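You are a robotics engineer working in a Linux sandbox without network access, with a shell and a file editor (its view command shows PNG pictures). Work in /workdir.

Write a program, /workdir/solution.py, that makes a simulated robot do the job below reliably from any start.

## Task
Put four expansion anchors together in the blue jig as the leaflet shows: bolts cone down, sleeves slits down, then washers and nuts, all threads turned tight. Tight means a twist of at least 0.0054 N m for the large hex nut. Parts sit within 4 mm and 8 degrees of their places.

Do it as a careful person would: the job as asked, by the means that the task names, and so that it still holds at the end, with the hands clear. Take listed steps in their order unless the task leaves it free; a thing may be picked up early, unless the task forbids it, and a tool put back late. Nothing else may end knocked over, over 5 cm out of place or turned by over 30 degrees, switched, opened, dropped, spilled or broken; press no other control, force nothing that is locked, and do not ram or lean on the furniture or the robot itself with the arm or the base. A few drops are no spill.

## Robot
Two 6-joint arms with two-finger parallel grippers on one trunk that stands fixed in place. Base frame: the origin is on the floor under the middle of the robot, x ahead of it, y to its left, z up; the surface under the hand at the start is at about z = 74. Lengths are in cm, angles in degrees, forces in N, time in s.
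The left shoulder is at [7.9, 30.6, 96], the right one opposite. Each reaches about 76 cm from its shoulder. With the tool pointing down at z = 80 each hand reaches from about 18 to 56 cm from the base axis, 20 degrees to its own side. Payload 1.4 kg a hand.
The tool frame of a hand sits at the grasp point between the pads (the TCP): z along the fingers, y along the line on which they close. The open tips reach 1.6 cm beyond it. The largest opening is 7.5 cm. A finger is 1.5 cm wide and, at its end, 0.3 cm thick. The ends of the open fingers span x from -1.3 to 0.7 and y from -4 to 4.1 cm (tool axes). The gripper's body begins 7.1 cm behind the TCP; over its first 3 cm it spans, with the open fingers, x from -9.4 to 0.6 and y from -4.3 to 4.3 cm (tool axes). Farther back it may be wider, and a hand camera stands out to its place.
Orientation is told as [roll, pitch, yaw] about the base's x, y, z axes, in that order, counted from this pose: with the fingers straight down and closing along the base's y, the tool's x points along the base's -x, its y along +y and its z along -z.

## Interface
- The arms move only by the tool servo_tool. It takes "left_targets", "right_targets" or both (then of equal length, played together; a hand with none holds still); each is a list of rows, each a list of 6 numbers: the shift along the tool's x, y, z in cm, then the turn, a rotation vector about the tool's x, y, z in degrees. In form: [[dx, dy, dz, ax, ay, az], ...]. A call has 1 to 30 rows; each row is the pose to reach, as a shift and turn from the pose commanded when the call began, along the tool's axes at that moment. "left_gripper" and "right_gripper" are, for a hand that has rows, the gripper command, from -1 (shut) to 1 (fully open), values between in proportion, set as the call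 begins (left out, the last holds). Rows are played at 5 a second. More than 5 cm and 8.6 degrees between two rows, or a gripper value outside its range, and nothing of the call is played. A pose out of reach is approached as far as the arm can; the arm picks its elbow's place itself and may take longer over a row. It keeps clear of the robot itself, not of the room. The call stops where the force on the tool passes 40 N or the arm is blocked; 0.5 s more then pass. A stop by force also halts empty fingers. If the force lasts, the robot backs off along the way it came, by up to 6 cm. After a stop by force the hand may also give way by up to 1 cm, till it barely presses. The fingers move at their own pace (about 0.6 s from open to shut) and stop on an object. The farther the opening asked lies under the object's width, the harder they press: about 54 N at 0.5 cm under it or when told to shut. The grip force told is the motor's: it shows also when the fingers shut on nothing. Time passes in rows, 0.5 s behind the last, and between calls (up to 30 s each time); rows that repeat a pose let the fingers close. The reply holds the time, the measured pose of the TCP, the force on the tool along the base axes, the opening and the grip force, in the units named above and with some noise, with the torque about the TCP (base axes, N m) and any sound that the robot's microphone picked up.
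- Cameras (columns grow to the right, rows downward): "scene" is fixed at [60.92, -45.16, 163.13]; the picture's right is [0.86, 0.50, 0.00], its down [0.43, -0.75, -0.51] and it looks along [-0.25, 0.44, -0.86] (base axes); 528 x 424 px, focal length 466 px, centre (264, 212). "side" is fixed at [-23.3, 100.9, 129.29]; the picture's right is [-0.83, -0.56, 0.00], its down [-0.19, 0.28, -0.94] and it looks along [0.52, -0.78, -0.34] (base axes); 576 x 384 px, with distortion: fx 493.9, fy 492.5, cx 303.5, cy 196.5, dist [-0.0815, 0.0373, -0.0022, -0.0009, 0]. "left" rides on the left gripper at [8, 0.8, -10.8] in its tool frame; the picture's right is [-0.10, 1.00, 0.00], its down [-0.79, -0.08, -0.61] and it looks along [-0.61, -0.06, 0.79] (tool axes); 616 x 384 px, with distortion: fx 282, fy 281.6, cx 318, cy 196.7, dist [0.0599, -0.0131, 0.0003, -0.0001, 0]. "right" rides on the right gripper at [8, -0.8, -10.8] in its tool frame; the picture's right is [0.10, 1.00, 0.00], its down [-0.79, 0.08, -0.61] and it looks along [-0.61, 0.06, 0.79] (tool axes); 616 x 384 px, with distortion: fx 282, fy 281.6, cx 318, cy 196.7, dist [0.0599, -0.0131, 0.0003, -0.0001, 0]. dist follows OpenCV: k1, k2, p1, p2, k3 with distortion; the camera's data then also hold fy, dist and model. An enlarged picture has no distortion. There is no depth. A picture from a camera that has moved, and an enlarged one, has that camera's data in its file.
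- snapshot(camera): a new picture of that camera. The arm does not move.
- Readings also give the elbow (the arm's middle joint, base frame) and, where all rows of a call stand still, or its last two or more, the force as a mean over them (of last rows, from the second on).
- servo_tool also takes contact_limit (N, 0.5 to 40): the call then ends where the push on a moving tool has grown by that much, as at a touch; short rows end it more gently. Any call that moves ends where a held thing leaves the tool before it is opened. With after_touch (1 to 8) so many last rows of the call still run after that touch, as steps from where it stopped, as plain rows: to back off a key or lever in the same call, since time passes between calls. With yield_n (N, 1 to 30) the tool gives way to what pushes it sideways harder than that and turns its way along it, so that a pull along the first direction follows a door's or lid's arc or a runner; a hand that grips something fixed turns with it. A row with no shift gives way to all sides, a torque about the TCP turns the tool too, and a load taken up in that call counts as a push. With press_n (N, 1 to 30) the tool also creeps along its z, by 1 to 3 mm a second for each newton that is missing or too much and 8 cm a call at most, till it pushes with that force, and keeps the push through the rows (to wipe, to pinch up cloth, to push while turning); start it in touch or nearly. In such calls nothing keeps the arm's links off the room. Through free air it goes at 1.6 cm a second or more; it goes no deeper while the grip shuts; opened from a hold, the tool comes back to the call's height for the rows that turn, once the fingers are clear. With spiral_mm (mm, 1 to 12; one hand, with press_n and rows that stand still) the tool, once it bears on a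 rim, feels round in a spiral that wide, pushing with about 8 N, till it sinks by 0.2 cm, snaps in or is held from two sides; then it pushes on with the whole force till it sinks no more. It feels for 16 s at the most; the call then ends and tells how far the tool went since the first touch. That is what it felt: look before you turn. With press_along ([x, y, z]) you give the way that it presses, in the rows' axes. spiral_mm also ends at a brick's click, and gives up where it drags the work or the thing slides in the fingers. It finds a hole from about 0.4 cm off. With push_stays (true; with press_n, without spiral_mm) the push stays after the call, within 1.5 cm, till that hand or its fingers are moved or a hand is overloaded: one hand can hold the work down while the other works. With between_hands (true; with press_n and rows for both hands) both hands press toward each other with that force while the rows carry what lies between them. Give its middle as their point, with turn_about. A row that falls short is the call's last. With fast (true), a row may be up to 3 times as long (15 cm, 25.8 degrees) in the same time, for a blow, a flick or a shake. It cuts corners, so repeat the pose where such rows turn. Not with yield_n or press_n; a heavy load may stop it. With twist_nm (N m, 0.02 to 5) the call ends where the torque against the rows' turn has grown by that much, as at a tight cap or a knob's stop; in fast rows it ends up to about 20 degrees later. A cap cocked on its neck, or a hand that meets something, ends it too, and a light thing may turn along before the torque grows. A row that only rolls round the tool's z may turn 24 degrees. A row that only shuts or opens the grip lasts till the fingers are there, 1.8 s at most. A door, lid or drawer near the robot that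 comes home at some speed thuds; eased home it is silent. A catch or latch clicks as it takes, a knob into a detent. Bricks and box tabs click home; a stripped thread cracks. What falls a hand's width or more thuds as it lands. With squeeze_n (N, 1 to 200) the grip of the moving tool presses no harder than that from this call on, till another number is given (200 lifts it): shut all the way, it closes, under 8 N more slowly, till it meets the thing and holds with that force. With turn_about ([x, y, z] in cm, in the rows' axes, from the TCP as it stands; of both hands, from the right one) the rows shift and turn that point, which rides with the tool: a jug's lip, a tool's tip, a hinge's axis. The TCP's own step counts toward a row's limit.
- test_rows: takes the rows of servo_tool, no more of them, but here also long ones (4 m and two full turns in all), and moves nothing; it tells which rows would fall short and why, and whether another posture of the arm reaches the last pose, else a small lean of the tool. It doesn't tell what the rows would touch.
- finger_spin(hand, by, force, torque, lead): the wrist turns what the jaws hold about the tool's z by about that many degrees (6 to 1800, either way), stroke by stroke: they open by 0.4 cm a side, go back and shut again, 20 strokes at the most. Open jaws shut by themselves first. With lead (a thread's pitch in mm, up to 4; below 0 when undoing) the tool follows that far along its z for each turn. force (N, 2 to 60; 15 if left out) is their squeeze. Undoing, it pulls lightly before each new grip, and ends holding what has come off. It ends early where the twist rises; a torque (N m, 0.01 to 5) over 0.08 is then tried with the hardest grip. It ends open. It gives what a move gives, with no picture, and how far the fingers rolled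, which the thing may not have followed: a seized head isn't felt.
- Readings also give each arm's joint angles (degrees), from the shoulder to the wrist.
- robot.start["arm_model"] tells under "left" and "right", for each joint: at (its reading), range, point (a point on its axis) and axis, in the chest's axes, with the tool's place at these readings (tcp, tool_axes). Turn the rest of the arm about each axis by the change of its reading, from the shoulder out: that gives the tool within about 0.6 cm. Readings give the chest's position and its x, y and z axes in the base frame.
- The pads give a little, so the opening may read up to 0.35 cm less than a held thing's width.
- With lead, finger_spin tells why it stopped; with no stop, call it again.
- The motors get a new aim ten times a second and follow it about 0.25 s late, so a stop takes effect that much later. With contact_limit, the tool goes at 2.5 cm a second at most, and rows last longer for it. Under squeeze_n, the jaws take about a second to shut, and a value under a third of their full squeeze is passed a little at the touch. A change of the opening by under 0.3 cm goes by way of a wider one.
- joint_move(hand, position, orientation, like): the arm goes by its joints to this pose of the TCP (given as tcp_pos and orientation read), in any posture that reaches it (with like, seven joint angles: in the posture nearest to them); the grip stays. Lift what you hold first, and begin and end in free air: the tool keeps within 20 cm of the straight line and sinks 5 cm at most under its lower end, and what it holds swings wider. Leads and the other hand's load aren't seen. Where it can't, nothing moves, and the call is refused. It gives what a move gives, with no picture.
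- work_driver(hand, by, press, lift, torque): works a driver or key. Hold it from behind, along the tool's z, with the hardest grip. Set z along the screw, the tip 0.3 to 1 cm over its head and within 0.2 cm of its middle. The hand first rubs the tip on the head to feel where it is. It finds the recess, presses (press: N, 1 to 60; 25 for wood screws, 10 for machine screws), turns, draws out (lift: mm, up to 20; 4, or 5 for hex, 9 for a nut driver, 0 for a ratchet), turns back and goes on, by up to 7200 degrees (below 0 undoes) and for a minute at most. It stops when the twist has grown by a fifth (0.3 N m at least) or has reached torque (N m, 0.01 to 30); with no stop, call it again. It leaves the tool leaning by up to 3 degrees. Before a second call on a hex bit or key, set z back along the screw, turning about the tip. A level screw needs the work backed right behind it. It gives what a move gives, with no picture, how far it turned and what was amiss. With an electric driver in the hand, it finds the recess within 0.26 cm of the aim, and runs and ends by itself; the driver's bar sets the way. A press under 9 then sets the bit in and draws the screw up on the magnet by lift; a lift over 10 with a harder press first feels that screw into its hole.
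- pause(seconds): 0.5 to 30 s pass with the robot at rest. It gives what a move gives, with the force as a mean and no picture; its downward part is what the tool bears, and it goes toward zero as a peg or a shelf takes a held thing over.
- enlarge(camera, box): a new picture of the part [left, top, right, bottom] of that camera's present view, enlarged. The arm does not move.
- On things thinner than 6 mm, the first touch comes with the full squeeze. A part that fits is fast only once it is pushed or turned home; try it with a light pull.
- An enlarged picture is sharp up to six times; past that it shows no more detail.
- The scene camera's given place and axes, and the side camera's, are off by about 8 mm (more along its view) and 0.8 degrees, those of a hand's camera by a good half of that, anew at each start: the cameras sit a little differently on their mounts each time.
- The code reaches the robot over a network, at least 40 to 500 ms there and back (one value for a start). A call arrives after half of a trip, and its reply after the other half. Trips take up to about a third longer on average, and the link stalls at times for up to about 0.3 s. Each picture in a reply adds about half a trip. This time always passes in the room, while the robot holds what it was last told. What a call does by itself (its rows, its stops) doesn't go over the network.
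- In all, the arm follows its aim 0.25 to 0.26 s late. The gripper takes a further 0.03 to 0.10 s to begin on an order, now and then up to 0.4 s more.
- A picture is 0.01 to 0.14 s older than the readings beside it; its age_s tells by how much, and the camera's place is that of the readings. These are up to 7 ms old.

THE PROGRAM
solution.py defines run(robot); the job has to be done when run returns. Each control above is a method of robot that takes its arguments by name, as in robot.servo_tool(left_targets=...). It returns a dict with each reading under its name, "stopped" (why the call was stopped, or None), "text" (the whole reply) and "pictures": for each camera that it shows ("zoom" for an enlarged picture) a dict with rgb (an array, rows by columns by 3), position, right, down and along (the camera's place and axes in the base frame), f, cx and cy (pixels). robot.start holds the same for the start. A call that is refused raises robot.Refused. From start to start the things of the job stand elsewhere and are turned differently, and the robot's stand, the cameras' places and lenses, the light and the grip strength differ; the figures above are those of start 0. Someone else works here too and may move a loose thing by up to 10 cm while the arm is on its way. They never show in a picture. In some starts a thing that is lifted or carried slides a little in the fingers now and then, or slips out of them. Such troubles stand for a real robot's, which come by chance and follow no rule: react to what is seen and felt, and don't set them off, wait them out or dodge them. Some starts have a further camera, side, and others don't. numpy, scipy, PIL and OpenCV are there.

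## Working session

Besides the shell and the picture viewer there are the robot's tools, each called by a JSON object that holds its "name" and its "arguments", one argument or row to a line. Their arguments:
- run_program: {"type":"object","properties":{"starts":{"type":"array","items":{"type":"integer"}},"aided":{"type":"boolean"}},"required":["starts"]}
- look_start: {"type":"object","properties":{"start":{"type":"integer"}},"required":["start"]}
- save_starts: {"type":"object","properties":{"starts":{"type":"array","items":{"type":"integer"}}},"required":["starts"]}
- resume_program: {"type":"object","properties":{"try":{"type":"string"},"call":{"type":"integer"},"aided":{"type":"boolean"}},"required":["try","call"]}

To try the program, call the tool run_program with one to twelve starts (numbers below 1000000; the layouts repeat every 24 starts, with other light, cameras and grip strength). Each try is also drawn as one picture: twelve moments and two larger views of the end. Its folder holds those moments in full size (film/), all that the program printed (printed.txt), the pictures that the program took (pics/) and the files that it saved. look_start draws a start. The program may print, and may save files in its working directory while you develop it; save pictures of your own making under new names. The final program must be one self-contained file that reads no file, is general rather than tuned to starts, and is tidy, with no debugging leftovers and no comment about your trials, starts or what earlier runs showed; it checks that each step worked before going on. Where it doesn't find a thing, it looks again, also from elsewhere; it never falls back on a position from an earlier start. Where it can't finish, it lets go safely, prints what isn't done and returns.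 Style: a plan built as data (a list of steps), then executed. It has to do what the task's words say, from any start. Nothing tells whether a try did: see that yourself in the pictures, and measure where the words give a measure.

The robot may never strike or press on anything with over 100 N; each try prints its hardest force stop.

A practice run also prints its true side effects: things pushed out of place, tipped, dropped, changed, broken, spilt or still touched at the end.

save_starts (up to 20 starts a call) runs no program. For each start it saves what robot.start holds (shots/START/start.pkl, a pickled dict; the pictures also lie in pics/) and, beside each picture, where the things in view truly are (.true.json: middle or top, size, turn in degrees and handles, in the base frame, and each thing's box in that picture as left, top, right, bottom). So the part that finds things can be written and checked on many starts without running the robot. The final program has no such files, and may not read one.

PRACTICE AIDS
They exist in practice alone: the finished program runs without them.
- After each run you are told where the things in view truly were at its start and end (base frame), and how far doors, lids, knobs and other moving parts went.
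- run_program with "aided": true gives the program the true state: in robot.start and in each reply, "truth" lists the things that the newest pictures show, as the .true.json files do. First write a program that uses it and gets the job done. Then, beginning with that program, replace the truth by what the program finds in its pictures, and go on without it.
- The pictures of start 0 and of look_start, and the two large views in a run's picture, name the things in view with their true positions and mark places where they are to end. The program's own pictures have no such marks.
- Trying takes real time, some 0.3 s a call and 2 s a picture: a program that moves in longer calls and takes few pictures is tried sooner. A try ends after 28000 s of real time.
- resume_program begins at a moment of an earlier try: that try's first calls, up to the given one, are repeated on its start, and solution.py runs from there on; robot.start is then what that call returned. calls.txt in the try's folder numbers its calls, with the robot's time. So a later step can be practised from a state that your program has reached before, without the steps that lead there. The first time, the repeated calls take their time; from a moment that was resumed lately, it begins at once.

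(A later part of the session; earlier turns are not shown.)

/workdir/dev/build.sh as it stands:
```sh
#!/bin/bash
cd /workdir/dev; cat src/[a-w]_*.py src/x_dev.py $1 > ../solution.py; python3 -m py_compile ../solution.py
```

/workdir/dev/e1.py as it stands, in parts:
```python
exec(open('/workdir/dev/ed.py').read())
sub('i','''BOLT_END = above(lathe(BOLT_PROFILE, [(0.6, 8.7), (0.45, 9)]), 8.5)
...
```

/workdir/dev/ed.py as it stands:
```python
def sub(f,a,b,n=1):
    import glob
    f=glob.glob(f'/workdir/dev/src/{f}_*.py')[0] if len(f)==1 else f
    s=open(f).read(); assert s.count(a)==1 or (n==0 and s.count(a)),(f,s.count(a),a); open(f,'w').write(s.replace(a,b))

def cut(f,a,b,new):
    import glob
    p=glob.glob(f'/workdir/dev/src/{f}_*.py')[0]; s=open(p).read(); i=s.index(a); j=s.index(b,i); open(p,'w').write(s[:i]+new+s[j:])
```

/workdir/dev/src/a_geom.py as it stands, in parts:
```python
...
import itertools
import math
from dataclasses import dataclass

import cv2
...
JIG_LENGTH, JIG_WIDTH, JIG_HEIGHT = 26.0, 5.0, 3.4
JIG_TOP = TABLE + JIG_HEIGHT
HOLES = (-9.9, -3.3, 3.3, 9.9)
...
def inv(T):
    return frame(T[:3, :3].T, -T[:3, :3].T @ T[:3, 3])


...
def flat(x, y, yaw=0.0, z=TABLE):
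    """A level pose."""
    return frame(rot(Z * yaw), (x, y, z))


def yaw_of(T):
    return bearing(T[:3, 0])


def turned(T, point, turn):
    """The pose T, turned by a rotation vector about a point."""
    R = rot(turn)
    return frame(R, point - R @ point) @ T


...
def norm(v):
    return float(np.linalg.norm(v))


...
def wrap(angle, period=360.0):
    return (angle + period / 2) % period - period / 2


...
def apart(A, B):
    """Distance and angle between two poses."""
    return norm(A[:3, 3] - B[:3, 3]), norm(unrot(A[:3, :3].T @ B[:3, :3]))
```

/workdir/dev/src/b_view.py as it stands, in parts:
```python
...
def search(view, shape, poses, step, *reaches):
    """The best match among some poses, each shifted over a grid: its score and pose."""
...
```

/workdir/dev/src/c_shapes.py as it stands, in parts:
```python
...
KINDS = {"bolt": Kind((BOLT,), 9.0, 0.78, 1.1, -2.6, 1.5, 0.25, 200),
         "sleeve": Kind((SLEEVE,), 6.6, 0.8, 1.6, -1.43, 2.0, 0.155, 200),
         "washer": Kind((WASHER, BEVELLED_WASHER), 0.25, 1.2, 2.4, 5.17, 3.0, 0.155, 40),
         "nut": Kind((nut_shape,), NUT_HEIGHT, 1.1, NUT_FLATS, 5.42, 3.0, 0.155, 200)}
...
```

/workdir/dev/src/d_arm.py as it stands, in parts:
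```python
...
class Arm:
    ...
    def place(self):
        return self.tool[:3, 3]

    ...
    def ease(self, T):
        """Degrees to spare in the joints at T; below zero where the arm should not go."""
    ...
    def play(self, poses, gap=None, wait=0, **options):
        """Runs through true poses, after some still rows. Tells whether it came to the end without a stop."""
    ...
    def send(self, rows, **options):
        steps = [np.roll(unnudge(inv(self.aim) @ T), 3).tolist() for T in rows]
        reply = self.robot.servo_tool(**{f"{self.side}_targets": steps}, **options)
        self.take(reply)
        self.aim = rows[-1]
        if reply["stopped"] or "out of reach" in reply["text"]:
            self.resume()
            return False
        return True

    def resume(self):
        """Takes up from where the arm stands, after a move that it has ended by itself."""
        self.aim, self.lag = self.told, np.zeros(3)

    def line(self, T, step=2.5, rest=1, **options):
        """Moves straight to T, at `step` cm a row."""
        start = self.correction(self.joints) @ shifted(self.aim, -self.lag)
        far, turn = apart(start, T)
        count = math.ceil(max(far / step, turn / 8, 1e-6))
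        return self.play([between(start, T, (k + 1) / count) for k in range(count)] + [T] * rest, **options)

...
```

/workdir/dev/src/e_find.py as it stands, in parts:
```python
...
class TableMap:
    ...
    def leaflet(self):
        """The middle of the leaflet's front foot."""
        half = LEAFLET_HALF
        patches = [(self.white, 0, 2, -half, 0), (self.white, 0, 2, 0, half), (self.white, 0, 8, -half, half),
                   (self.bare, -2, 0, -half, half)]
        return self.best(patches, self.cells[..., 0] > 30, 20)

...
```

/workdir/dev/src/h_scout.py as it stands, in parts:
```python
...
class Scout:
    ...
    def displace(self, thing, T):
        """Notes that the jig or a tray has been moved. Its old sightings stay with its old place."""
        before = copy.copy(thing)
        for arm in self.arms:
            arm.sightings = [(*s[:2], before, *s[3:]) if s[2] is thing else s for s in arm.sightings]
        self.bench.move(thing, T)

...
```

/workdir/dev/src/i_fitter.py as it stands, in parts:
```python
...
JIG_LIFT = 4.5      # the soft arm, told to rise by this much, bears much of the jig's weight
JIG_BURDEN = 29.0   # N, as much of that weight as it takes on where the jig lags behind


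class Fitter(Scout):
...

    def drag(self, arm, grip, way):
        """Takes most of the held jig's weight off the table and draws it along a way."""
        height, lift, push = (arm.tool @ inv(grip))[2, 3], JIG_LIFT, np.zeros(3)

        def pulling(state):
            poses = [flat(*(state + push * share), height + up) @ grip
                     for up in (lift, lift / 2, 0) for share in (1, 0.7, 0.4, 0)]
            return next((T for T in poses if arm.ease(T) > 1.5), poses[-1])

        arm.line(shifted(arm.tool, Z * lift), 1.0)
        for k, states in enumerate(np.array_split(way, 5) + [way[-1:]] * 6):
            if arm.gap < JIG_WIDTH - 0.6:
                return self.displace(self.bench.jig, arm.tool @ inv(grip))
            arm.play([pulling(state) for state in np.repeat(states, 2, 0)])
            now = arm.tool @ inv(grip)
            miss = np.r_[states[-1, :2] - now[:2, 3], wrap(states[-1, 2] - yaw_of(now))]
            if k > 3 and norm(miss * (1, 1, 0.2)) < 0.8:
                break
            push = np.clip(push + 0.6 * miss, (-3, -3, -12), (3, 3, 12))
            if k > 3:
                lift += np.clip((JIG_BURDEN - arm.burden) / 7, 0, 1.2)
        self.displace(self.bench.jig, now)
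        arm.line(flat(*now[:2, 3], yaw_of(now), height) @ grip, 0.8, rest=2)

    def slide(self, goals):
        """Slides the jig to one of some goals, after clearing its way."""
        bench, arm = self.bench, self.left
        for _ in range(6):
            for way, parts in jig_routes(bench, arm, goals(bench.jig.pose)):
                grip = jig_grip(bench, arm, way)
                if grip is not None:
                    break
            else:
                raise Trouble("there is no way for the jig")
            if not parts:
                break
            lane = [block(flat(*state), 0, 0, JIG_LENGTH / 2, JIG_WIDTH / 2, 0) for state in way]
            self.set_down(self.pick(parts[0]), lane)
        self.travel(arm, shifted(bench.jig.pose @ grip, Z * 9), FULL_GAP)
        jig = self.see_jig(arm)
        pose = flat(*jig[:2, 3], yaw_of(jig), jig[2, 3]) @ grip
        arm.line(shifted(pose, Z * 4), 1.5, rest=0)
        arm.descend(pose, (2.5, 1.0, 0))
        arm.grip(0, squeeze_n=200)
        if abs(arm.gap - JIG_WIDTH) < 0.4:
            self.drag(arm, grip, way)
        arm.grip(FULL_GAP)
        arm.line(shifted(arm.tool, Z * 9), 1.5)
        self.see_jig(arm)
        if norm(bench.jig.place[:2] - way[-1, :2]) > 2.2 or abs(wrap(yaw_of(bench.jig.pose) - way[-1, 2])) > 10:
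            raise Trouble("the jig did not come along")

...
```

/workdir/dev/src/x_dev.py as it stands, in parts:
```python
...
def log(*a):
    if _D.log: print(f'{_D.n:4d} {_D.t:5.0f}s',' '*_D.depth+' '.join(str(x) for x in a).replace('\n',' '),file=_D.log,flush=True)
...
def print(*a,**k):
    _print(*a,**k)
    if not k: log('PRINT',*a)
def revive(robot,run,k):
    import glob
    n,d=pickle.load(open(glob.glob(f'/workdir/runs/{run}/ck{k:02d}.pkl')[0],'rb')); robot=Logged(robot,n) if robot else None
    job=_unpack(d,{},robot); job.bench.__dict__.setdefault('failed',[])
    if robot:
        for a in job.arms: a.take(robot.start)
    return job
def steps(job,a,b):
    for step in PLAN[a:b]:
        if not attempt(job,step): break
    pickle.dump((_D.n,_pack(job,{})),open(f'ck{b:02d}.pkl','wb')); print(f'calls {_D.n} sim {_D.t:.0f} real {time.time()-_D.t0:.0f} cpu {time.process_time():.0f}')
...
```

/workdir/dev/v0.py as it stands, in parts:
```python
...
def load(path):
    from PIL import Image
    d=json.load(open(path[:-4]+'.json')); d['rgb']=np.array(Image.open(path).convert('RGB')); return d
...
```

{"name": "resume_program", "arguments": {
  "try": "037_start47",
  "call": 657
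}}

```text
start 47: the program ran to its end; ended at 1404 s after 44 calls; force stops 0; side effects: none; picture: runs/041_start47/film.png
truly, at the start (base frame, cm): blue anchor jig middle [42.6, 24.5, 75.7], turned 81.0 degrees; large cone bolt middle [39.1, 49.0, 76.0], turned 0.0 degrees; long slit sleeve middle [51.8, -1.1, 77.7], turned -90.0 degrees; large washer middle [45.8, -1.1, 75.4], turned -90.0 degrees; large cone bolt middle [43.7, 49.0, 76.0], turned -180.0 degrees; long slit sleeve middle [51.8, -5.7, 77.7], turned -70.0 degrees; large washer middle [45.8, -5.7, 75.4], turned -90.0 degrees; large cone bolt middle [47.9, 49.0, 76.0], turned 0.0 degrees; long slit sleeve middle [51.8, -10.3, 77.7], turned -50.0 degrees; large washer middle [45.8, -10.3, 75.4], turned -90.0 degrees; large cone bolt middle [52.3, 49.0, 76.0], turned 0.0 degrees; long slit sleeve middle [51.8, -14.9, 77.7], turned -30.0 degrees; large washer middle [45.8, -14.9, 75.4], turned -90.0 degrees; large hex nut middle [30.7, 23.9, 74.5], turned 8.0 degrees; large hex nut middle [55.9, 5.5, 74.5], turned 117.0 degrees; large hex nut middle [43.7, 4.5, 74.5], turned 9.0 degrees
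truly, at the end (base frame, cm): blue anchor jig middle [42.5, 22.7, 75.7], turned 81.0 degrees; large cone bolt middle [44.1, 32.5, 79.3], turned 35.0 degrees; long slit sleeve middle [44.1, 32.4, 79.3], turned 56.0 degrees; large washer middle [44.2, 32.5, 82.7], turned 58.0 degrees; large cone bolt middle [43.0, 26.0, 79.3], turned 21.0 degrees; long slit sleeve middle [43.0, 25.9, 79.3], turned 100.0 degrees; large washer middle [43.1, 25.9, 82.7], turned 139.0 degrees; large cone bolt middle [42.0, 19.4, 79.3], turned 20.0 degrees; long slit sleeve middle [42.0, 19.4, 79.3], turned 106.0 degrees; large washer middle [42.1, 19.4, 82.7], turned 63.0 degrees; long slit sleeve middle [40.9, 12.9, 79.3], turned 176.0 degrees; large washer middle [41.0, 12.9, 82.7], turned 76.0 degrees; large hex nut middle [44.1, 32.5, 83.4], turned 158.0 degrees; large hex nut middle [42.0, 19.4, 83.4], turned -96.0 degrees; large hex nut middle [40.9, 12.9, 83.4], turned -120.0 degrees; large hex nut middle [43.0, 26.0, 83.4], turned -29.0 degrees
calls 151 sim 1404 real 131 cpu 2
```

```bash
cd /workdir; r=$(ls runs | tail -1); grep -v "line<descend" runs/$r/log.txt | cut -c1-170
```

```text
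 107     0s slide function
 107     0s  fly left [29.33 -1.47 86.7 ]h-88l-0 7.50
 109  1320s  fit#1 refit<see 1.00 n92 at [29.32 -2.19 77.35] yaw 91 tilt 0.1 s0.48
 110  1322s  . line<slide 4 to [29.31 -1.73 81.65] off [ 0.17 -0.18  0.5 ] 0.7deg F [0.  0.1 0.5] g7.50  
 114  1328s  grip 0.0 -> 4.97 at [29.37 -1.85 77.84] lag [-0.2   0.21 -0.48]
 115  1330s  . line<drag 6 to [29.37 -1.85 82.34] off [-0.03  0.05 -4.24] 0.1deg F [  0.9  -0.8 -19.6] g4.97  
 116  1333s  . drag<slide 12 to [29.89  4.9  82.35] off [-0.27 -2.98 -4.21] 6.9deg F [  0.6  -7.7 -22. ] g4.97  
 117  1336s  . drag<slide 12 to [30.72 14.35 82.35] off [-0.89 -2.01 -4.  ] 6.2deg F [  1.4  -5.1 -28.1] g4.97  
 118  1339s  . drag<slide 12 to [33.46 19.94 82.35] off [-2.43 -1.11 -3.88] 7.0deg F [ -2.6  -2.1 -28.1] g4.97  
 119  1342s  . drag<slide 12 to [38.51 22.73 82.35] off [-3.76 -1.26 -3.82] 9.2deg F [ -4.1  -3.8 -22.5] g4.97  
 120  1345s  . drag<slide 10 to [43.04 25.36 82.35] off [-5.02 -2.07 -3.8 ] 11.2deg F [ -8.4  -6.4 -16.8] g4.97  
 121  1346s  . drag<slide 2 to [43.08 25.8  82.35] off [-4.64 -2.03 -3.82] 11.1deg F [ -7.   -5.4 -16. ] g4.97  
 122  1347s  . drag<slide 2 to [43.08 25.96 82.35] off [-4.61 -2.16 -3.81] 11.2deg F [ -6.   -6.6 -15.4] g4.97  
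 123  1348s  . drag<slide 2 to [43.09 26.1  82.35] off [-4.62 -2.3  -3.81] 11.2deg F [ -6.1  -8.  -14. ] g4.97  
 124  1350s  . drag<slide 2 to [43.09 26.24 82.35] off [-4.34 -2.1  -3.85] 10.6deg F [ -6.8  -5.9 -16.8] g4.97  
 125  1351s  . drag<slide 2 to [43.09 26.18 82.35] off [-4.32 -2.06 -3.84] 10.5deg F [ -5.7  -6.6 -16.4] g4.97  
 126  1352s  . drag<slide 2 to [43.09 26.13 82.35] off [-4.31 -2.02 -3.83] 10.6deg F [ -6.4  -5.5 -17.3] g4.97  
 127  1355s  . line<drag 11 to [38.73 24.08 77.85] off [-0.57 -0.13  0.3 ] 1.9deg F [-4.1  0.2  7.2] g4.97  
 128  1356s  grip 7.5 -> 7.51 at [38.83 23.8  77.85] lag [-0.2   0.21 -0.48]
 129  1359s  . line<slide 8 to [38.83 23.8  86.85] off [-0.29  0.13 -0.46] 0.4deg F [-0.1  0.3 -0.8] g7.51  
 130  1359s  fit#2 refit<see 0.97 n97 at [37.81 23.58 77.45] yaw 79 tilt 0.0 s0.46
 130  1359s ===== step 22 ('return_jig',) real 68 cpu 1
 130  1359s slide function
 130  1359s  fly left [37.72 23.12 86.7 ]h79l-0 7.50
 133  1368s  fit#3 refit<see 0.98 n92 at [37.88 23.85 77.31] yaw 79 tilt 0.2 s0.46
 134  1370s  . line<slide 4 to [37.79 23.39 81.61] off [ 0.34 -0.18  0.29] 0.6deg F [ 0.2 -0.7 -0.3] g7.51  
 138  1376s  grip 0.0 -> 5.01 at [37.86 23.37 77.96] lag [-0.39  0.23 -0.46]
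 139  1378s  . line<drag 6 to [37.86 23.37 82.46] off [-0.26  0.13 -4.18] 1.0deg F [  2.6  -3.  -26.8] g5.01  
 140  1381s  . drag<slide 12 to [38.28 22.   82.46] off [-0.96  1.28 -4.14] 3.0deg F [  1.3   1.  -24.9] g5.01  
 141  1384s  . drag<slide 12 to [39.53 19.87 82.46] off [-1.97  3.1  -4.06] 7.4deg F [ -1.4   7.3 -21.8] g5.01  
 142  1387s  . drag<slide 12 to [41.49 18.34 82.46] off [-3.24  3.06 -3.99] 9.9deg F [ -4.4   3.6 -18. ] g5.01  
 143  1390s  . drag<slide 12 to [44.16 18.92 82.46] off [-5.36  2.57 -3.91] 13.2deg F [ -8.2   2.2 -14.7] g5.01  
 144  1393s  . drag<slide 10 to [45.92 19.94 82.46] off [-6.81  1.68 -3.84] 15.3deg F [-10.1  -0.9 -13.6] g5.01  
 145  1394s  . drag<slide 2 to [45.92 20.51 83.66] off [-4.31  1.41 -5.08] 10.3deg F [ -8.7   0.4 -20. ] g5.01  
 146  1395s  . drag<slide 2 to [45.93 20.9  84.86] off [-4.13  1.1  -6.2 ] 9.9deg F [ -4.7  -1.4 -26. ] g5.01  
 147  1396s  . drag<slide 2 to [45.93 21.24 85.29] off [-3.56  1.09 -6.64] 8.8deg F [ -3.6  -0.6 -28.5] g5.01  
 148  1400s  . line<drag 13 to [42.33 22.35 77.96] off [-0.51  0.09  0.1 ] 0.9deg F [-3.6  0.6  3.8] g5.01  
 149  1402s  grip 7.5 -> 7.49 at [41.76 22.43 78.08] lag [-0.39  0.23 -0.46]
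 150  1404s  . line<slide 8 to [41.76 22.43 87.08] off [-0.29 -0.02 -0.5 ] 0.6deg F [-0.5  0.2 -0.9] g7.49  
 151  1404s  fit#4 refit<see 1.00 n70 at [41.71 22.64 77.36] yaw 80 tilt 0.3 s0.39
 151  1404s PRINT calls 151 sim 1404 real 131 cpu 2
```

```bash
cd /workdir && python3 - <<'E'
import json,glob,math
first=True
for n in range(24):
    for f in glob.glob(f'shots/{n}/pics/*.true.json'):
        d=json.load(open(f)); d=d if isinstance(d,list) else next(v for v in d.values() if isinstance(v,list))
        j=[t for t in d if 'jig' in json.dumps(t)]
        if j:
            t=j[0]
            if first: print(t); first=False
            p=next(v for v in t.values() if isinstance(v,list) and len(v)==3); print(n,p,[v for k,v in t.items() if 'turn' in k],'reach %.0f'%math.hypot(p[0]-7.9,p[1]-30.6)); break
E
```

```text
{'name': 'blue anchor jig', 'centre': [38.5, 7.4, 75.7], 'size': [26.0, 5.0, 3.4], 'yaw': 14.0, 'tilt': 0, 'foot_top_z': [74.0, 77.4], 'box': [256, 228, 360, 261]}
0 [38.5, 7.4, 75.7] [] reach 38
1 [36.3, 37.2, 75.7] [] reach 29
2 [42.1, 12.0, 75.7] [] reach 39
3 [38.9, 18.4, 75.7] [] reach 33
4 [35.8, 17.9, 75.7] [] reach 31
5 [32.3, 21.4, 75.7] [] reach 26
6 [42.1, 23.5, 75.7] [] reach 35
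7 [35.3, 28.1, 75.7] [] reach 28
8 [42.7, 29.9, 75.7] [] reach 35
9 [34.5, 12.2, 75.7] [] reach 32
10 [39.7, 11.4, 75.7] [] reach 37
11 [50.7, 8.2, 75.7] [] reach 48
12 [29.8, -5.1, 75.7] [] reach 42
13 [41.6, 18.0, 75.7] [] reach 36
14 [37.4, 21.1, 75.7] [] reach 31
15 [37.5, 17.3, 75.7] [] reach 32
16 [37.0, 1.9, 75.7] [] reach 41
17 [41.7, 14.8, 75.7] [] reach 37
18 [33.7, 15.9, 75.7] [] reach 30
19 [40.2, 17.8, 75.7] [] reach 35
20 [40.6, 6.5, 75.7] [] reach 41
21 [30.2, 20.6, 75.7] [] reach 24
22 [38.8, 27.7, 75.7] [] reach 31
23 [42.6, 24.5, 75.7] [] reach 35
```

```bash
cd /workdir && r=$(ls runs | grep start35 | tail -1); awk '/step 22/,/step 23/' runs/$r/log.txt | grep "drag\|fly\|fit#\|PRINT" | cut -c1-150; cat > dev/part.py <<'E'

def run(robot):
    job=revive(robot,'039_start47',2); b=job.bench
    b.fitted=[list(KINDS) for _ in HOLES]; b.loose=[]
    for a in job.arms: a.resume(); a.resting=abs(abs(a.place[1])-39)<2
    log('leaflet',b.leaflet[:3,3])
    for h in ((53,20,75),(30,21,100),(44,14,20)):
        job.home=flat(*h,JIG_TOP); steps(job,22,23); log('PRINT',h,b.jig.place,yaw_of(b.jig.pose))
E
bash dev/build.sh part.py
```

```text
 673  1580s  fly left [30.12 -0.4  86.76]h-88l10 7.50
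 675  1584s  fit#241 refit<see 0.98 n92 at [29.64 -1.34 77.31] yaw 91 tilt 0.1 s0.47
 681  1595s  . line<drag 6 to [29.64 -0.82 82.07] off [-0.18  0.13 -4.32] 0.5deg F [  2.1  -3.  -24. ] g4.99  
 682  1598s  . drag<slide 12 to [34.63  3.67 82.07] off [-2.61 -0.95 -4.13] 5.1deg F [ -2.5  -6.9 -22.9] g4.99  
 683  1602s  . drag<slide 12 to [41.63  9.12 82.07] off [-3.71 -0.69 -4.11] 7.6deg F [ -5.3  -3.5 -17.4] g4.99  
 684  1605s  . drag<slide 12 to [47.61 10.91 82.07] off [-6.   -0.43 -3.94] 12.7deg F [ -7.8  -3.9 -14.1] g4.99  
 685  1608s  . drag<slide 12 to [51.65  9.33 82.07] off [-6.65  0.65 -3.84] 15.6deg F [-11.5   1.3 -10. ] g4.99  
 686  1611s  . drag<slide 10 to [54.93  7.41 82.07] off [-7.47  2.2  -5.68] 17.0deg F [ -6.4   1.3 -10.6] g4.99  STOPPED
 687  1612s  . drag<slide 2 to [54.93  6.19 82.07] off [-5.71  2.47 -3.78] 11.7deg F [ -6.2   2.4 -13.7] g4.99  STOPPED
 688  1613s  . drag<slide 2 to [54.93  5.54 82.07] off [-4.32  2.59 -3.48] 8.0deg F [ -7.6   0.4 -12.6] g4.99  STOPPED
 689  1614s  . drag<slide 2 to [54.93  5.22 82.07] off [-5.45  3.51 -4.91] 11.4deg F [ -4.6   0.3 -13.5] g4.99  STOPPED
 690  1615s  . line<drag 4 to [49.41  8.75 77.57] off [ 3.85 -2.3   3.75] 13.1deg F [ -1.5  -1.6 -13.1] g4.99  
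 693  1620s  fit#242 refit<see 1.00 n88 at [49.21  7.95 77.45] yaw 76 tilt 0.1 s0.40
 693  1620s PRINT return jig: the jig did not come along
```

{"name": "resume_program", "arguments": {
  "try": "037_start47",
  "call": 657
}}

```text
start 47: the program ran to its end; ended at 1443 s after 64 calls; force stops 0; side effects: none; picture: runs/042_start47/film.png
truly, at the start (base frame, cm): blue anchor jig middle [42.6, 24.5, 75.7], turned 81.0 degrees; large cone bolt middle [39.1, 49.0, 76.0], turned 0.0 degrees; long slit sleeve middle [51.8, -1.1, 77.7], turned -90.0 degrees; large washer middle [45.8, -1.1, 75.4], turned -90.0 degrees; large cone bolt middle [43.7, 49.0, 76.0], turned -180.0 degrees; long slit sleeve middle [51.8, -5.7, 77.7], turned -70.0 degrees; large washer middle [45.8, -5.7, 75.4], turned -90.0 degrees; large cone bolt middle [47.9, 49.0, 76.0], turned 0.0 degrees; long slit sleeve middle [51.8, -10.3, 77.7], turned -50.0 degrees; large washer middle [45.8, -10.3, 75.4], turned -90.0 degrees; large cone bolt middle [52.3, 49.0, 76.0], turned 0.0 degrees; long slit sleeve middle [51.8, -14.9, 77.7], turned -30.0 degrees; large washer middle [45.8, -14.9, 75.4], turned -90.0 degrees; large hex nut middle [30.7, 23.9, 74.5], turned 8.0 degrees; large hex nut middle [55.9, 5.5, 74.5], turned 117.0 degrees; large hex nut middle [43.7, 4.5, 74.5], turned 9.0 degrees
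truly, at the end (base frame, cm): blue anchor jig middle [44.7, 15.0, 75.7], turned 22.0 degrees; large cone bolt middle [53.9, 18.6, 79.3], turned -23.0 degrees; long slit sleeve middle [53.9, 18.6, 79.3], turned -2.0 degrees; large washer middle [53.9, 18.6, 82.7], turned -1.0 degrees; large cone bolt middle [47.8, 16.2, 79.3], turned -39.0 degrees; long slit sleeve middle [47.7, 16.2, 79.2], turned 37.0 degrees; large washer middle [47.8, 16.1, 82.7], turned 76.0 degrees; large cone bolt middle [41.6, 13.7, 79.3], turned -38.0 degrees; long slit sleeve middle [41.7, 13.7, 79.3], turned 48.0 degrees; large washer middle [41.7, 13.6, 82.7], turned 6.0 degrees; long slit sleeve middle [35.5, 11.3, 79.3], turned 115.0 degrees; large washer middle [35.5, 11.2, 82.7], turned 16.0 degrees; large hex nut middle [53.9, 18.6, 83.4], turned 100.0 degrees; large hex nut middle [41.6, 13.7, 83.4], turned -155.0 degrees; large hex nut middle [35.5, 11.3, 83.4], turned 180.0 degrees; large hex nut middle [47.8, 16.2, 83.4], turned -89.0 degrees
calls 130 sim 1360 real 82 cpu 1
calls 154 sim 1408 real 152 cpu 2
calls 171 sim 1442 real 227 cpu 2
```

```bash
cd /workdir; r=$(ls runs | tail -1); grep "drag\|fly\|PRINT\|servo" runs/$r/log.txt | cut -c1-170
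```

```text
 107     0s  fly left [29.33 -1.47 86.7 ]h-88l-0 7.50
 115  1330s  . line<drag 6 to [29.39 -1.85 82.31] off [-0.05  0.04 -4.26] 0.2deg F [  0.7  -0.6 -20.3] g4.97  
 116  1333s  . drag<slide 12 to [29.61  5.17 82.32] off [-0.33 -3.45 -4.2 ] 6.9deg F [  0.   -9.9 -20.7] g4.97  
 117  1336s  . drag<slide 12 to [30.15 15.21 82.32] off [-1.08 -1.72 -3.97] 5.8deg F [  0.8  -1.8 -28.6] g4.97  
 118  1339s  . drag<slide 12 to [35.46 19.69 82.32] off [-3.97 -0.67 -3.76] 8.9deg F [ -5.7  -1.4 -22.6] g4.97  
 119  1342s  . drag<slide 12 to [46.64 20.41 82.32] off [-7.28 -0.46 -3.74] 15.9deg F [-10.5  -3.2 -13.1] g4.97  
 120  1345s  . drag<slide 10 to [54.63 21.19 82.32] off [-6.73 -0.49 -3.83] 15.7deg F [-10.2  -0.3  -9.6] g4.97  
 121  1346s  . drag<slide 2 to [54.63 21.04 83.52] off [-6.73 -0.36 -4.95] 15.8deg F [-10.9   1.  -13.7] g4.97  
 122  1347s  . drag<slide 2 to [54.64 20.9  84.72] off [-5.6  -0.32 -6.05] 14.3deg F [ -3.8  -1.4 -14.9] g4.97  
 123  1348s  . drag<slide 2 to [54.64 20.82 85.92] off [-5.57 -0.27 -7.26] 14.3deg F [ -8.8   1.  -19.6] g4.97  
 124  1350s  . drag<slide 2 to [54.63 20.76 87.12] off [-4.74 -0.36 -8.41] 13.4deg F [ -6.6   0.5 -24.3] g4.97  
 125  1351s  . drag<slide 2 to [54.63 20.79 87.79] off [-4.18 -0.47 -9.04] 12.4deg F [ -5.7   1.  -25.5] g4.97  
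 126  1352s  . drag<slide 2 to [54.62 20.87 88.29] off [-3.6  -0.66 -9.49] 11.7deg F [ -1.5  -1.7 -28.3] g4.97  
 127  1356s  . line<drag 17 to [50.97 20.2  77.82] off [-0.77 -0.1   0.16] 2.3deg F [-2.2  1.3  4.6] g4.97  
 130  1360s PRINT calls 130 sim 1360 real 82 cpu 1
 130  1360s PRINT (53, 20, 75) [49.93 19.97 77.4 ] 73.6553719892796
 130  1360s  fly left [49.8  19.53 86.7 ]h74l-0 7.50
 139  1378s  . line<drag 6 to [49.8  19.47 82.32] off [-0.11  0.07 -4.24] 0.3deg F [  2.9  -2.1 -17.8] g4.98  
 140  1382s  . drag<slide 12 to [46.63 19.63 82.32] off [ 1.69  0.33 -4.06] 3.4deg F [  7.   -2.3 -16.1] g4.98  
 141  1385s  . drag<slide 12 to [41.8  19.56 82.32] off [ 1.29  1.06 -4.02] 3.7deg F [  6.7  -0.8 -19.3] g4.98  
 142  1388s  . drag<slide 12 to [37.41 19.25 82.32] off [ 0.35  1.54 -4.03] 4.2deg F [  5.7  -0.7 -26.6] g4.98  
 143  1391s  . drag<slide 12 to [33.27 19.06 82.32] off [-0.54  1.72 -3.96] 4.8deg F [  3.9  -0.2 -27.1] g4.98  
 144  1394s  . drag<slide 10 to [30.13 19.01 82.32] off [-2.13  2.06 -3.83] 6.7deg F [  1.7   0.1 -33.9] g4.98  
 145  1395s  . drag<slide 2 to [31.39 18.68 82.32] off [-2.74  2.16 -3.86] 7.2deg F [  0.5   0.3 -34.1] g4.98  
 146  1396s  . drag<slide 2 to [32.26 18.49 82.32] off [-3.4   2.33 -3.85] 8.5deg F [ -2.6   1.5 -29.1] g4.98  
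 147  1397s  . drag<slide 2 to [33.01 18.31 82.32] off [-4.03  2.49 -3.83] 9.1deg F [ -2.7   2.2 -27.2] g4.98  
 148  1398s  . drag<slide 2 to [32.18 18.86 82.58] off [-3.12  2.04 -4.07] 8.3deg F [ -2.1  -1.1 -31.5] g4.98  
 149  1399s  . drag<slide 2 to [32.18 18.7  82.58] off [-3.13  2.18 -4.07] 8.3deg F [ -2.4   0.4 -30.6] g4.98  
 150  1400s  . drag<slide 2 to [31.28 19.41 82.58] off [-2.46  1.9  -4.05] 7.0deg F [  0.9  -1.5 -33.3] g4.98  
 151  1403s  . line<drag 10 to [28.8  21.33 77.82] off [-0.24  0.04  0.31] 0.6deg F [-4.7  1.  15.4] g5.00  
 154  1408s PRINT calls 154 sim 1408 real 152 cpu 2
 154  1408s PRINT (30, 21, 100) [28.35 21.99 77.4 ] 100.75168518674309
 154  1408s  fly left [28.44 21.53 86.7 ]h101l-0 7.50
 162  1420s  . line<drag 6 to [28.49 21.55 82.44] off [-2.67  1.67 -3.23] 7.0deg F [  1.4  -0.9 -33.9] g5.01  
 163  1423s  . drag<slide 12 to [32.18 19.54 82.44] off [-2.12  2.09 -3.85] 6.3deg F [ -0.2   0.7 -33.2] g5.01  
 164  1426s  . drag<slide 12 to [37.97 15.95 82.44] off [-2.58  3.14 -3.94] 9.1deg F [ -3.3   4.  -20. ] g5.01  
 165  1429s  . drag<slide 12 to [42.02 13.2  82.44] off [-3.11  3.33 -3.91] 10.1deg F [ -5.7   4.1 -16.1] g5.01  
 166  1432s  . drag<slide 12 to [44.63 11.66 82.44] off [-3.02  3.33 -3.93] 11.1deg F [ -7.8   3.8 -13.7] g5.01  
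 167  1435s  . drag<slide 10 to [46.49 10.86 82.44] off [-2.41  3.1  -3.95] 10.1deg F [ -7.9   3.8 -13.1] g5.01  
 168  1438s  . line<drag 10 to [44.06 14.01 77.94] off [-0.34  0.63  0.04] 0.6deg F [0.4 3.  0.9] g5.01  
 171  1442s PRINT calls 171 sim 1442 real 227 cpu 2
 171  1442s PRINT (44, 14, 20) [44.   15.04 77.4 ] 21.885942664870907
```

```bash
cd /workdir && r=$(ls runs | grep start35 | tail -1); echo $r; awk '/step 22/,/step 23/' runs/$r/log.txt | cut -c1-420 | sed -n '8,30p'; echo; awk '/step 1 /,/step 2 /' runs/$r/log.txt | grep "drag\|servo\|=====\|fly left" | cut -c1-200; grep -h -i "reach" runs/*/log.txt runs/*/printed.txt | cut -c1-500 | sort | uniq | head -8; python3 - <<'E'
import pickle,numpy as np
s=pickle.load(open('shots/47/start.pkl','rb')); print(s['arm_model']['left']['range'])
E
```

```text
027_start35
 679  1591s  . line<descend 3 to [29.63 -0.84 77.67] off [-0.   -0.01  0.  ] 0.7deg F [-0.2 -0.7  1. ] g7.48  
 680  1593s  grip 0.0 -> 4.99 at [29.64 -0.82 77.57] lag [-0.06  0.04  0.03]
 681  1595s  . line<drag 6 to [29.64 -0.82 82.07] off [-0.18  0.13 -4.32] 0.5deg F [  2.1  -3.  -24. ] g4.99  
 682  1598s  . drag<slide 12 to [34.63  3.67 82.07] off [-2.61 -0.95 -4.13] 5.1deg F [ -2.5  -6.9 -22.9] g4.99  
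 683  1602s  . drag<slide 12 to [41.63  9.12 82.07] off [-3.71 -0.69 -4.11] 7.6deg F [ -5.3  -3.5 -17.4] g4.99  
 684  1605s  . drag<slide 12 to [47.61 10.91 82.07] off [-6.   -0.43 -3.94] 12.7deg F [ -7.8  -3.9 -14.1] g4.99  
 685  1608s  . drag<slide 12 to [51.65  9.33 82.07] off [-6.65  0.65 -3.84] 15.6deg F [-11.5   1.3 -10. ] g4.99  
 686  1611s  [servo_tool]  left hand out of reach, approached as far as the arm can: row 7 (row 7: joint 4 at its end (1 is at the shoulder); short by 0.5 cm and 0.0 degrees)
 686  1611s  . drag<slide 10 to [54.93  7.41 82.07] off [-7.47  2.2  -5.68] 17.0deg F [ -6.4   1.3 -10.6] g4.99  STOPPED
 687  1612s  [servo_tool]  left hand out of reach, approached as far as the arm can: row 1 (row 1: joint 4 at its end (1 is at the shoulder); short by 1.3 cm and 2.0 degrees)
 687  1612s  . drag<slide 2 to [54.93  6.19 82.07] off [-5.71  2.47 -3.78] 11.7deg F [ -6.2   2.4 -13.7] g4.99  STOPPED
 688  1613s  [servo_tool]  left hand out of reach, approached as far as the arm can: row 1 (row 1: the arm can't take that pose from this posture; short by 2.6 cm and 4.0 degrees)
 688  1613s  . drag<slide 2 to [54.93  5.54 82.07] off [-4.32  2.59 -3.48] 8.0deg F [ -7.6   0.4 -12.6] g4.99  STOPPED
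 689  1614s  [servo_tool]  left hand out of reach, approached as far as the arm can: row 1 (row 1: the arm can't take that pose from this posture; short by 2.6 cm and 3.0 degrees)
 689  1614s  . drag<slide 2 to [54.93  5.22 82.07] off [-5.45  3.51 -4.91] 11.4deg F [ -4.6   0.3 -13.5] g4.99  STOPPED
 690  1615s  . line<drag 4 to [49.41  8.75 77.57] off [ 3.85 -2.3   3.75] 13.1deg F [ -1.5  -1.6 -13.1] g4.99  
 691  1617s  grip 7.5 -> 7.45 at [54.6   7.25 83.14] lag [0. 0. 0.]
 692  1620s  . line<slide 12 to [54.6   7.25 92.14] off [ 1.67 -0.1   8.46] 17.8deg F [-0.9  0.  -0.7] g7.45  
 693  1620s  fit#242 refit<see 1.00 n88 at [49.21  7.95 77.45] yaw 76 tilt 0.1 s0.40
 693  1620s PRINT return jig: the jig did not come along
 694  1623s grip 7.5 -> 7.45 at [ 56.27   7.15 100.61] lag [0. 0. 0.]
 694  1623s ===== step 23 ('inspect',) real 2938 cpu 189

  61   155s ===== step 1 ('fetch_jig',) real 225 cpu 41
  62   165s   fly left [31.4   3.02 80.71]h27l-0 3.50
  72   184s   fly left [34.64 29.51 78.8 ]h-1l-0 None
  80   196s   fly left [38.99 11.73 80.64]h1l-0 3.50
  90   219s   fly left [30.1  25.08 78.73]h-12l-0 None
  98   231s  fly left [51.95  7.71 85.86]h-104l10 7.50
 106   250s  . line<drag 6 to [51.75  7.43 81.09] off [-0.12  0.06 -4.36] 0.7deg F [ -1.7   1.7 -16.3] g5.02  
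 107   254s  . drag<slide 12 to [46.24  8.4  81.09] off [ 0.68  0.14 -4.41] 0.8deg F [  7.8  -2.  -14.1] g5.02  
 108   257s  . drag<slide 12 to [38.98  9.14 81.09] off [ 0.24  0.26 -4.48] 0.9deg F [  5.5  -1.8 -20.2] g5.02  
 109   260s  . drag<slide 12 to [34.15  6.88 81.09] off [-1.39  1.78 -4.43] 4.4deg F [  0.8   1.  -23.4] g5.02  
 110   264s  . drag<slide 12 to [32.18  0.78 81.09] off [-1.31  2.96 -4.35] 6.7deg F [  0.3   3.8 -21.2] g5.02  
 111   267s  . drag<slide 10 to [30.05 -4.58 81.09] off [-0.54  3.85 -4.31] 8.6deg F [ -0.6   5.1 -16.9] g5.02  
 112   268s  . drag<slide 2 to [29.74 -5.39 81.09] off [-0.46  4.08 -4.28] 9.1deg F [  0.9   5.4 -16.9] g5.02  
 113   269s  . drag<slide 2 to [29.56 -5.39 81.09] off [-0.29  4.07 -4.28] 9.1deg F [  2.9   4.8 -16.2] g5.02  
 114   271s  . drag<slide 2 to [29.39 -5.39 81.09] off [-0.12  4.07 -4.28] 9.1deg F [  2.3   6.5 -14.6] g5.02  
 115   274s  . line<drag 10 to [29.28 -1.39 76.59] off [ 0.05  0.33 -0.06] 1.5deg F [ 3.1 -0.3  3.2] g5.02  
 118   278s  fly left [27.57  1.14 94.52]h-53l-0 0.40
 120   282s  fly left [26.3  -1.84 94.52]h7l-0 0.40
 122   286s  fly left [28. 39. 98.]h20l-0
 129   311s ===== step 2 ('fit', 'bolt', 0) real 470 cpu 70
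    raise Trouble(f"the {self.side} hand does not reach {np.round(T[:3, 3], 1)}")
 125   313s [servo_tool]  left hand out of reach, approached as far as the arm can: row 2 (row 2: the arm can't take that pose from this posture; short by 0.4 cm and 5.0 degrees)
 127   316s [servo_tool]  left hand out of reach, approached as far as the arm can: row 2 (row 2: the arm can't take that pose from this posture; short by 0.9 cm and 0.0 degrees)
 129   319s [servo_tool]  left hand out of reach, approached as far as the arm can: row 2 (row 2: the arm can't take that pose from this posture; short by 1.0 cm and 0.0 degrees)
 601  1270s  [servo_tool]  right hand out of reach, approached as far as the arm can: row 4 (row 4: joint 6 at its end (1 is at the shoulder); short by 0.2 cm and 4.0 degrees)
 602  1271s  [servo_tool]  right hand out of reach, approached as far as the arm can: row 1 (row 1: joint 6 at its end (1 is at the shoulder); short by 0.4 cm and 1.0 degrees)
 603  1272s  [servo_tool]  right hand out of reach, approached as far as the arm can: row 1 (row 1: joint 6 at its end (1 is at the shoulder); short by 2.1 cm and 4.0 degrees)
 604  1273s  [servo_tool]  right hand out of reach, approached as far as the arm can: row 1 (row 1: joint 6 at its end (1 is at the shoulder); short by 1.8 cm and 4.0 degrees)
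[[-148.0, 173.0], [-88.0, 118.0], [0.0, 0.0], [2.0, 175.0], [-88.0, 88.0], [2.0, 178.0], [-118.0, 118.0]]
```

```bash
cd /workdir && sed -n '684,692p' runs/027_start35/calls.txt; cp -r dev/src dev/src_v2; python3 - <<'E'
exec(open('dev/ed.py').read())
sub('a','import math\n','import math\nimport re\n')
sub('d','''        self.aim = rows[-1]
        if reply["stopped"] or "out of reach" in reply["text"]:
            self.resume()
            return False
        return True
''','''        self.aim = rows[-1]
        if not reply["stopped"] and "out of reach" not in reply["text"]:
            return True
        short = re.search(r"row (\\d+):.*?short by ([\\d.]+) cm", reply["text"])
        if short and not reply["stopped"]:
            self.aim = rows[int(short[1]) - 1]
            if apart(self.aim, self.told)[0] > float(short[2]) + 2:     # a load holds the arm off its aim
                return False
        self.resume()
        return False
''')
cut('i','''    def drag(self, arm, grip, way):''','''    def slide(self, goals):''','''    def drag(self, arm, grip, way):
        """Takes much of the held jig's weight off the table and draws it along a way."""
        height, lift, push = (arm.tool @ inv(grip))[2, 3], JIG_LIFT, np.zeros(3)

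        def leading(state, up, lead):
            """The soft wrist gives way, so the fingers are swung ahead about it."""
            T = flat(*(state + lead), height + up) @ grip
            return turned(T, T[:3, 3], np.degrees(np.cross(lead, Z) / HAND_LENGTH))

        def pulling(state):
            poses = [leading(state, lift * up, push * share)
                     for up in (1, 0.8, 0.6, 0.3, 0) for share in (1, 0.7, 0.4, 0)]
            return next((T for T in poses if arm.ease(T) > 3.5), poses[-1])

        arm.line(pulling(way[0]), 1.0)
        for k, states in enumerate(np.array_split(way, 5) + [way[-1:]] * 6):
            if arm.gap < JIG_WIDTH - 0.6:
                return self.displace(self.bench.jig, arm.tool @ inv(grip))
            went = arm.play([pulling(state) for state in np.repeat(states, 2, 0)])
            now = arm.tool @ inv(grip)
            miss = np.r_[states[-1, :2] - now[:2, 3], wrap(states[-1, 2] - yaw_of(now))]
            if not went or (k > 3 and norm(miss * (1, 1, 0.2)) < 0.8):
                break
            push = np.clip(push + 0.6 * miss, (-4.5, -4.5, -12), (4.5, 4.5, 12))
            if k > 3:
                lift += np.clip((JIG_BURDEN - arm.burden) / 7, 0, 1.2)
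        self.displace(self.bench.jig, now)
        arm.line(flat(*now[:2, 3], yaw_of(now), height) @ grip, 0.8, rest=2)

''')
sub('i','''JIG_BURDEN = 29.0   # N, as much of that weight as it takes on where the jig lags behind
''','''JIG_BURDEN = 26.0   # N, as much of that weight as it takes on where the jig lags behind
HAND_LENGTH = 25.0  # from the wrist to the TCP
''')
E
grep -n -A3 "def slide(self" dev/src/i_fitter.py | head; cat > dev/part.py <<'E'

def run(robot):
    job=revive(robot,'039_start47',2); b=job.bench
    b.fitted=[list(KINDS) for _ in HOLES]; b.loose=[]
    for a in job.arms: a.resume(); a.resting=abs(abs(a.place[1])-39)<2
    for h in ((42,24.5,80),(54,20,75),(30,21,100),(44,14,20)):
        job.home=flat(*h,JIG_TOP); steps(job,22,23); log('PRINT',h,b.jig.place,yaw_of(b.jig.pose))
E
bash dev/build.sh part.py
```

```text
684 1605.0 s servo_tool
685 1608.3 s servo_tool
686 1610.6 s servo_tool
687 1611.6 s servo_tool
688 1612.7 s servo_tool
689 1613.7 s servo_tool
690 1615.3 s servo_tool
691 1617.2 s servo_tool
692 1620.5 s servo_tool
470:    def slide(self, goals):
471-        """Slides the jig to one of some goals, after clearing its way."""
472-        bench, arm = self.bench, self.left
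473-        for _ in range(6):
```

{"name": "resume_program", "arguments": {
  "try": "037_start47",
  "call": 657
}}

```text
start 47: the program ran to its end; ended at 1485 s after 86 calls; force stops 0; side effects: none; picture: runs/043_start47/film.png
truly, at the start (base frame, cm): blue anchor jig middle [42.6, 24.5, 75.7], turned 81.0 degrees; large cone bolt middle [39.1, 49.0, 76.0], turned 0.0 degrees; long slit sleeve middle [51.8, -1.1, 77.7], turned -90.0 degrees; large washer middle [45.8, -1.1, 75.4], turned -90.0 degrees; large cone bolt middle [43.7, 49.0, 76.0], turned -180.0 degrees; long slit sleeve middle [51.8, -5.7, 77.7], turned -70.0 degrees; large washer middle [45.8, -5.7, 75.4], turned -90.0 degrees; large cone bolt middle [47.9, 49.0, 76.0], turned 0.0 degrees; long slit sleeve middle [51.8, -10.3, 77.7], turned -50.0 degrees; large washer middle [45.8, -10.3, 75.4], turned -90.0 degrees; large cone bolt middle [52.3, 49.0, 76.0], turned 0.0 degrees; long slit sleeve middle [51.8, -14.9, 77.7], turned -30.0 degrees; large washer middle [45.8, -14.9, 75.4], turned -90.0 degrees; large hex nut middle [30.7, 23.9, 74.5], turned 8.0 degrees; large hex nut middle [55.9, 5.5, 74.5], turned 117.0 degrees; large hex nut middle [43.7, 4.5, 74.5], turned 9.0 degrees
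truly, at the end (base frame, cm): blue anchor jig middle [43.5, 14.2, 75.7], turned 20.0 degrees; large cone bolt middle [52.8, 17.5, 79.3], turned -32.0 degrees; long slit sleeve middle [52.8, 17.5, 79.3], turned -10.0 degrees; large washer middle [52.8, 17.5, 82.7], turned -6.0 degrees; large cone bolt middle [46.6, 15.3, 79.3], turned -40.0 degrees; long slit sleeve middle [46.5, 15.3, 79.3], turned 40.0 degrees; large washer middle [46.6, 15.2, 82.7], turned 77.0 degrees; large cone bolt middle [40.4, 12.9, 79.3], turned -40.0 degrees; long slit sleeve middle [40.4, 12.9, 79.3], turned 46.0 degrees; large washer middle [40.4, 12.9, 82.7], turned 3.0 degrees; long slit sleeve middle [34.2, 10.7, 79.3], turned 116.0 degrees; large washer middle [34.2, 10.6, 82.7], turned 17.0 degrees; large hex nut middle [52.8, 17.5, 83.4], turned 91.0 degrees; large hex nut middle [40.4, 12.9, 83.4], turned -157.0 degrees; large hex nut middle [34.2, 10.7, 83.4], turned -180.0 degrees; large hex nut middle [46.6, 15.3, 83.4], turned -90.0 degrees
calls 128 sim 1358 real 69 cpu 1
calls 152 sim 1406 real 166 cpu 2
calls 175 sim 1448 real 249 cpu 3
calls 193 sim 1485 real 321 cpu 3
```

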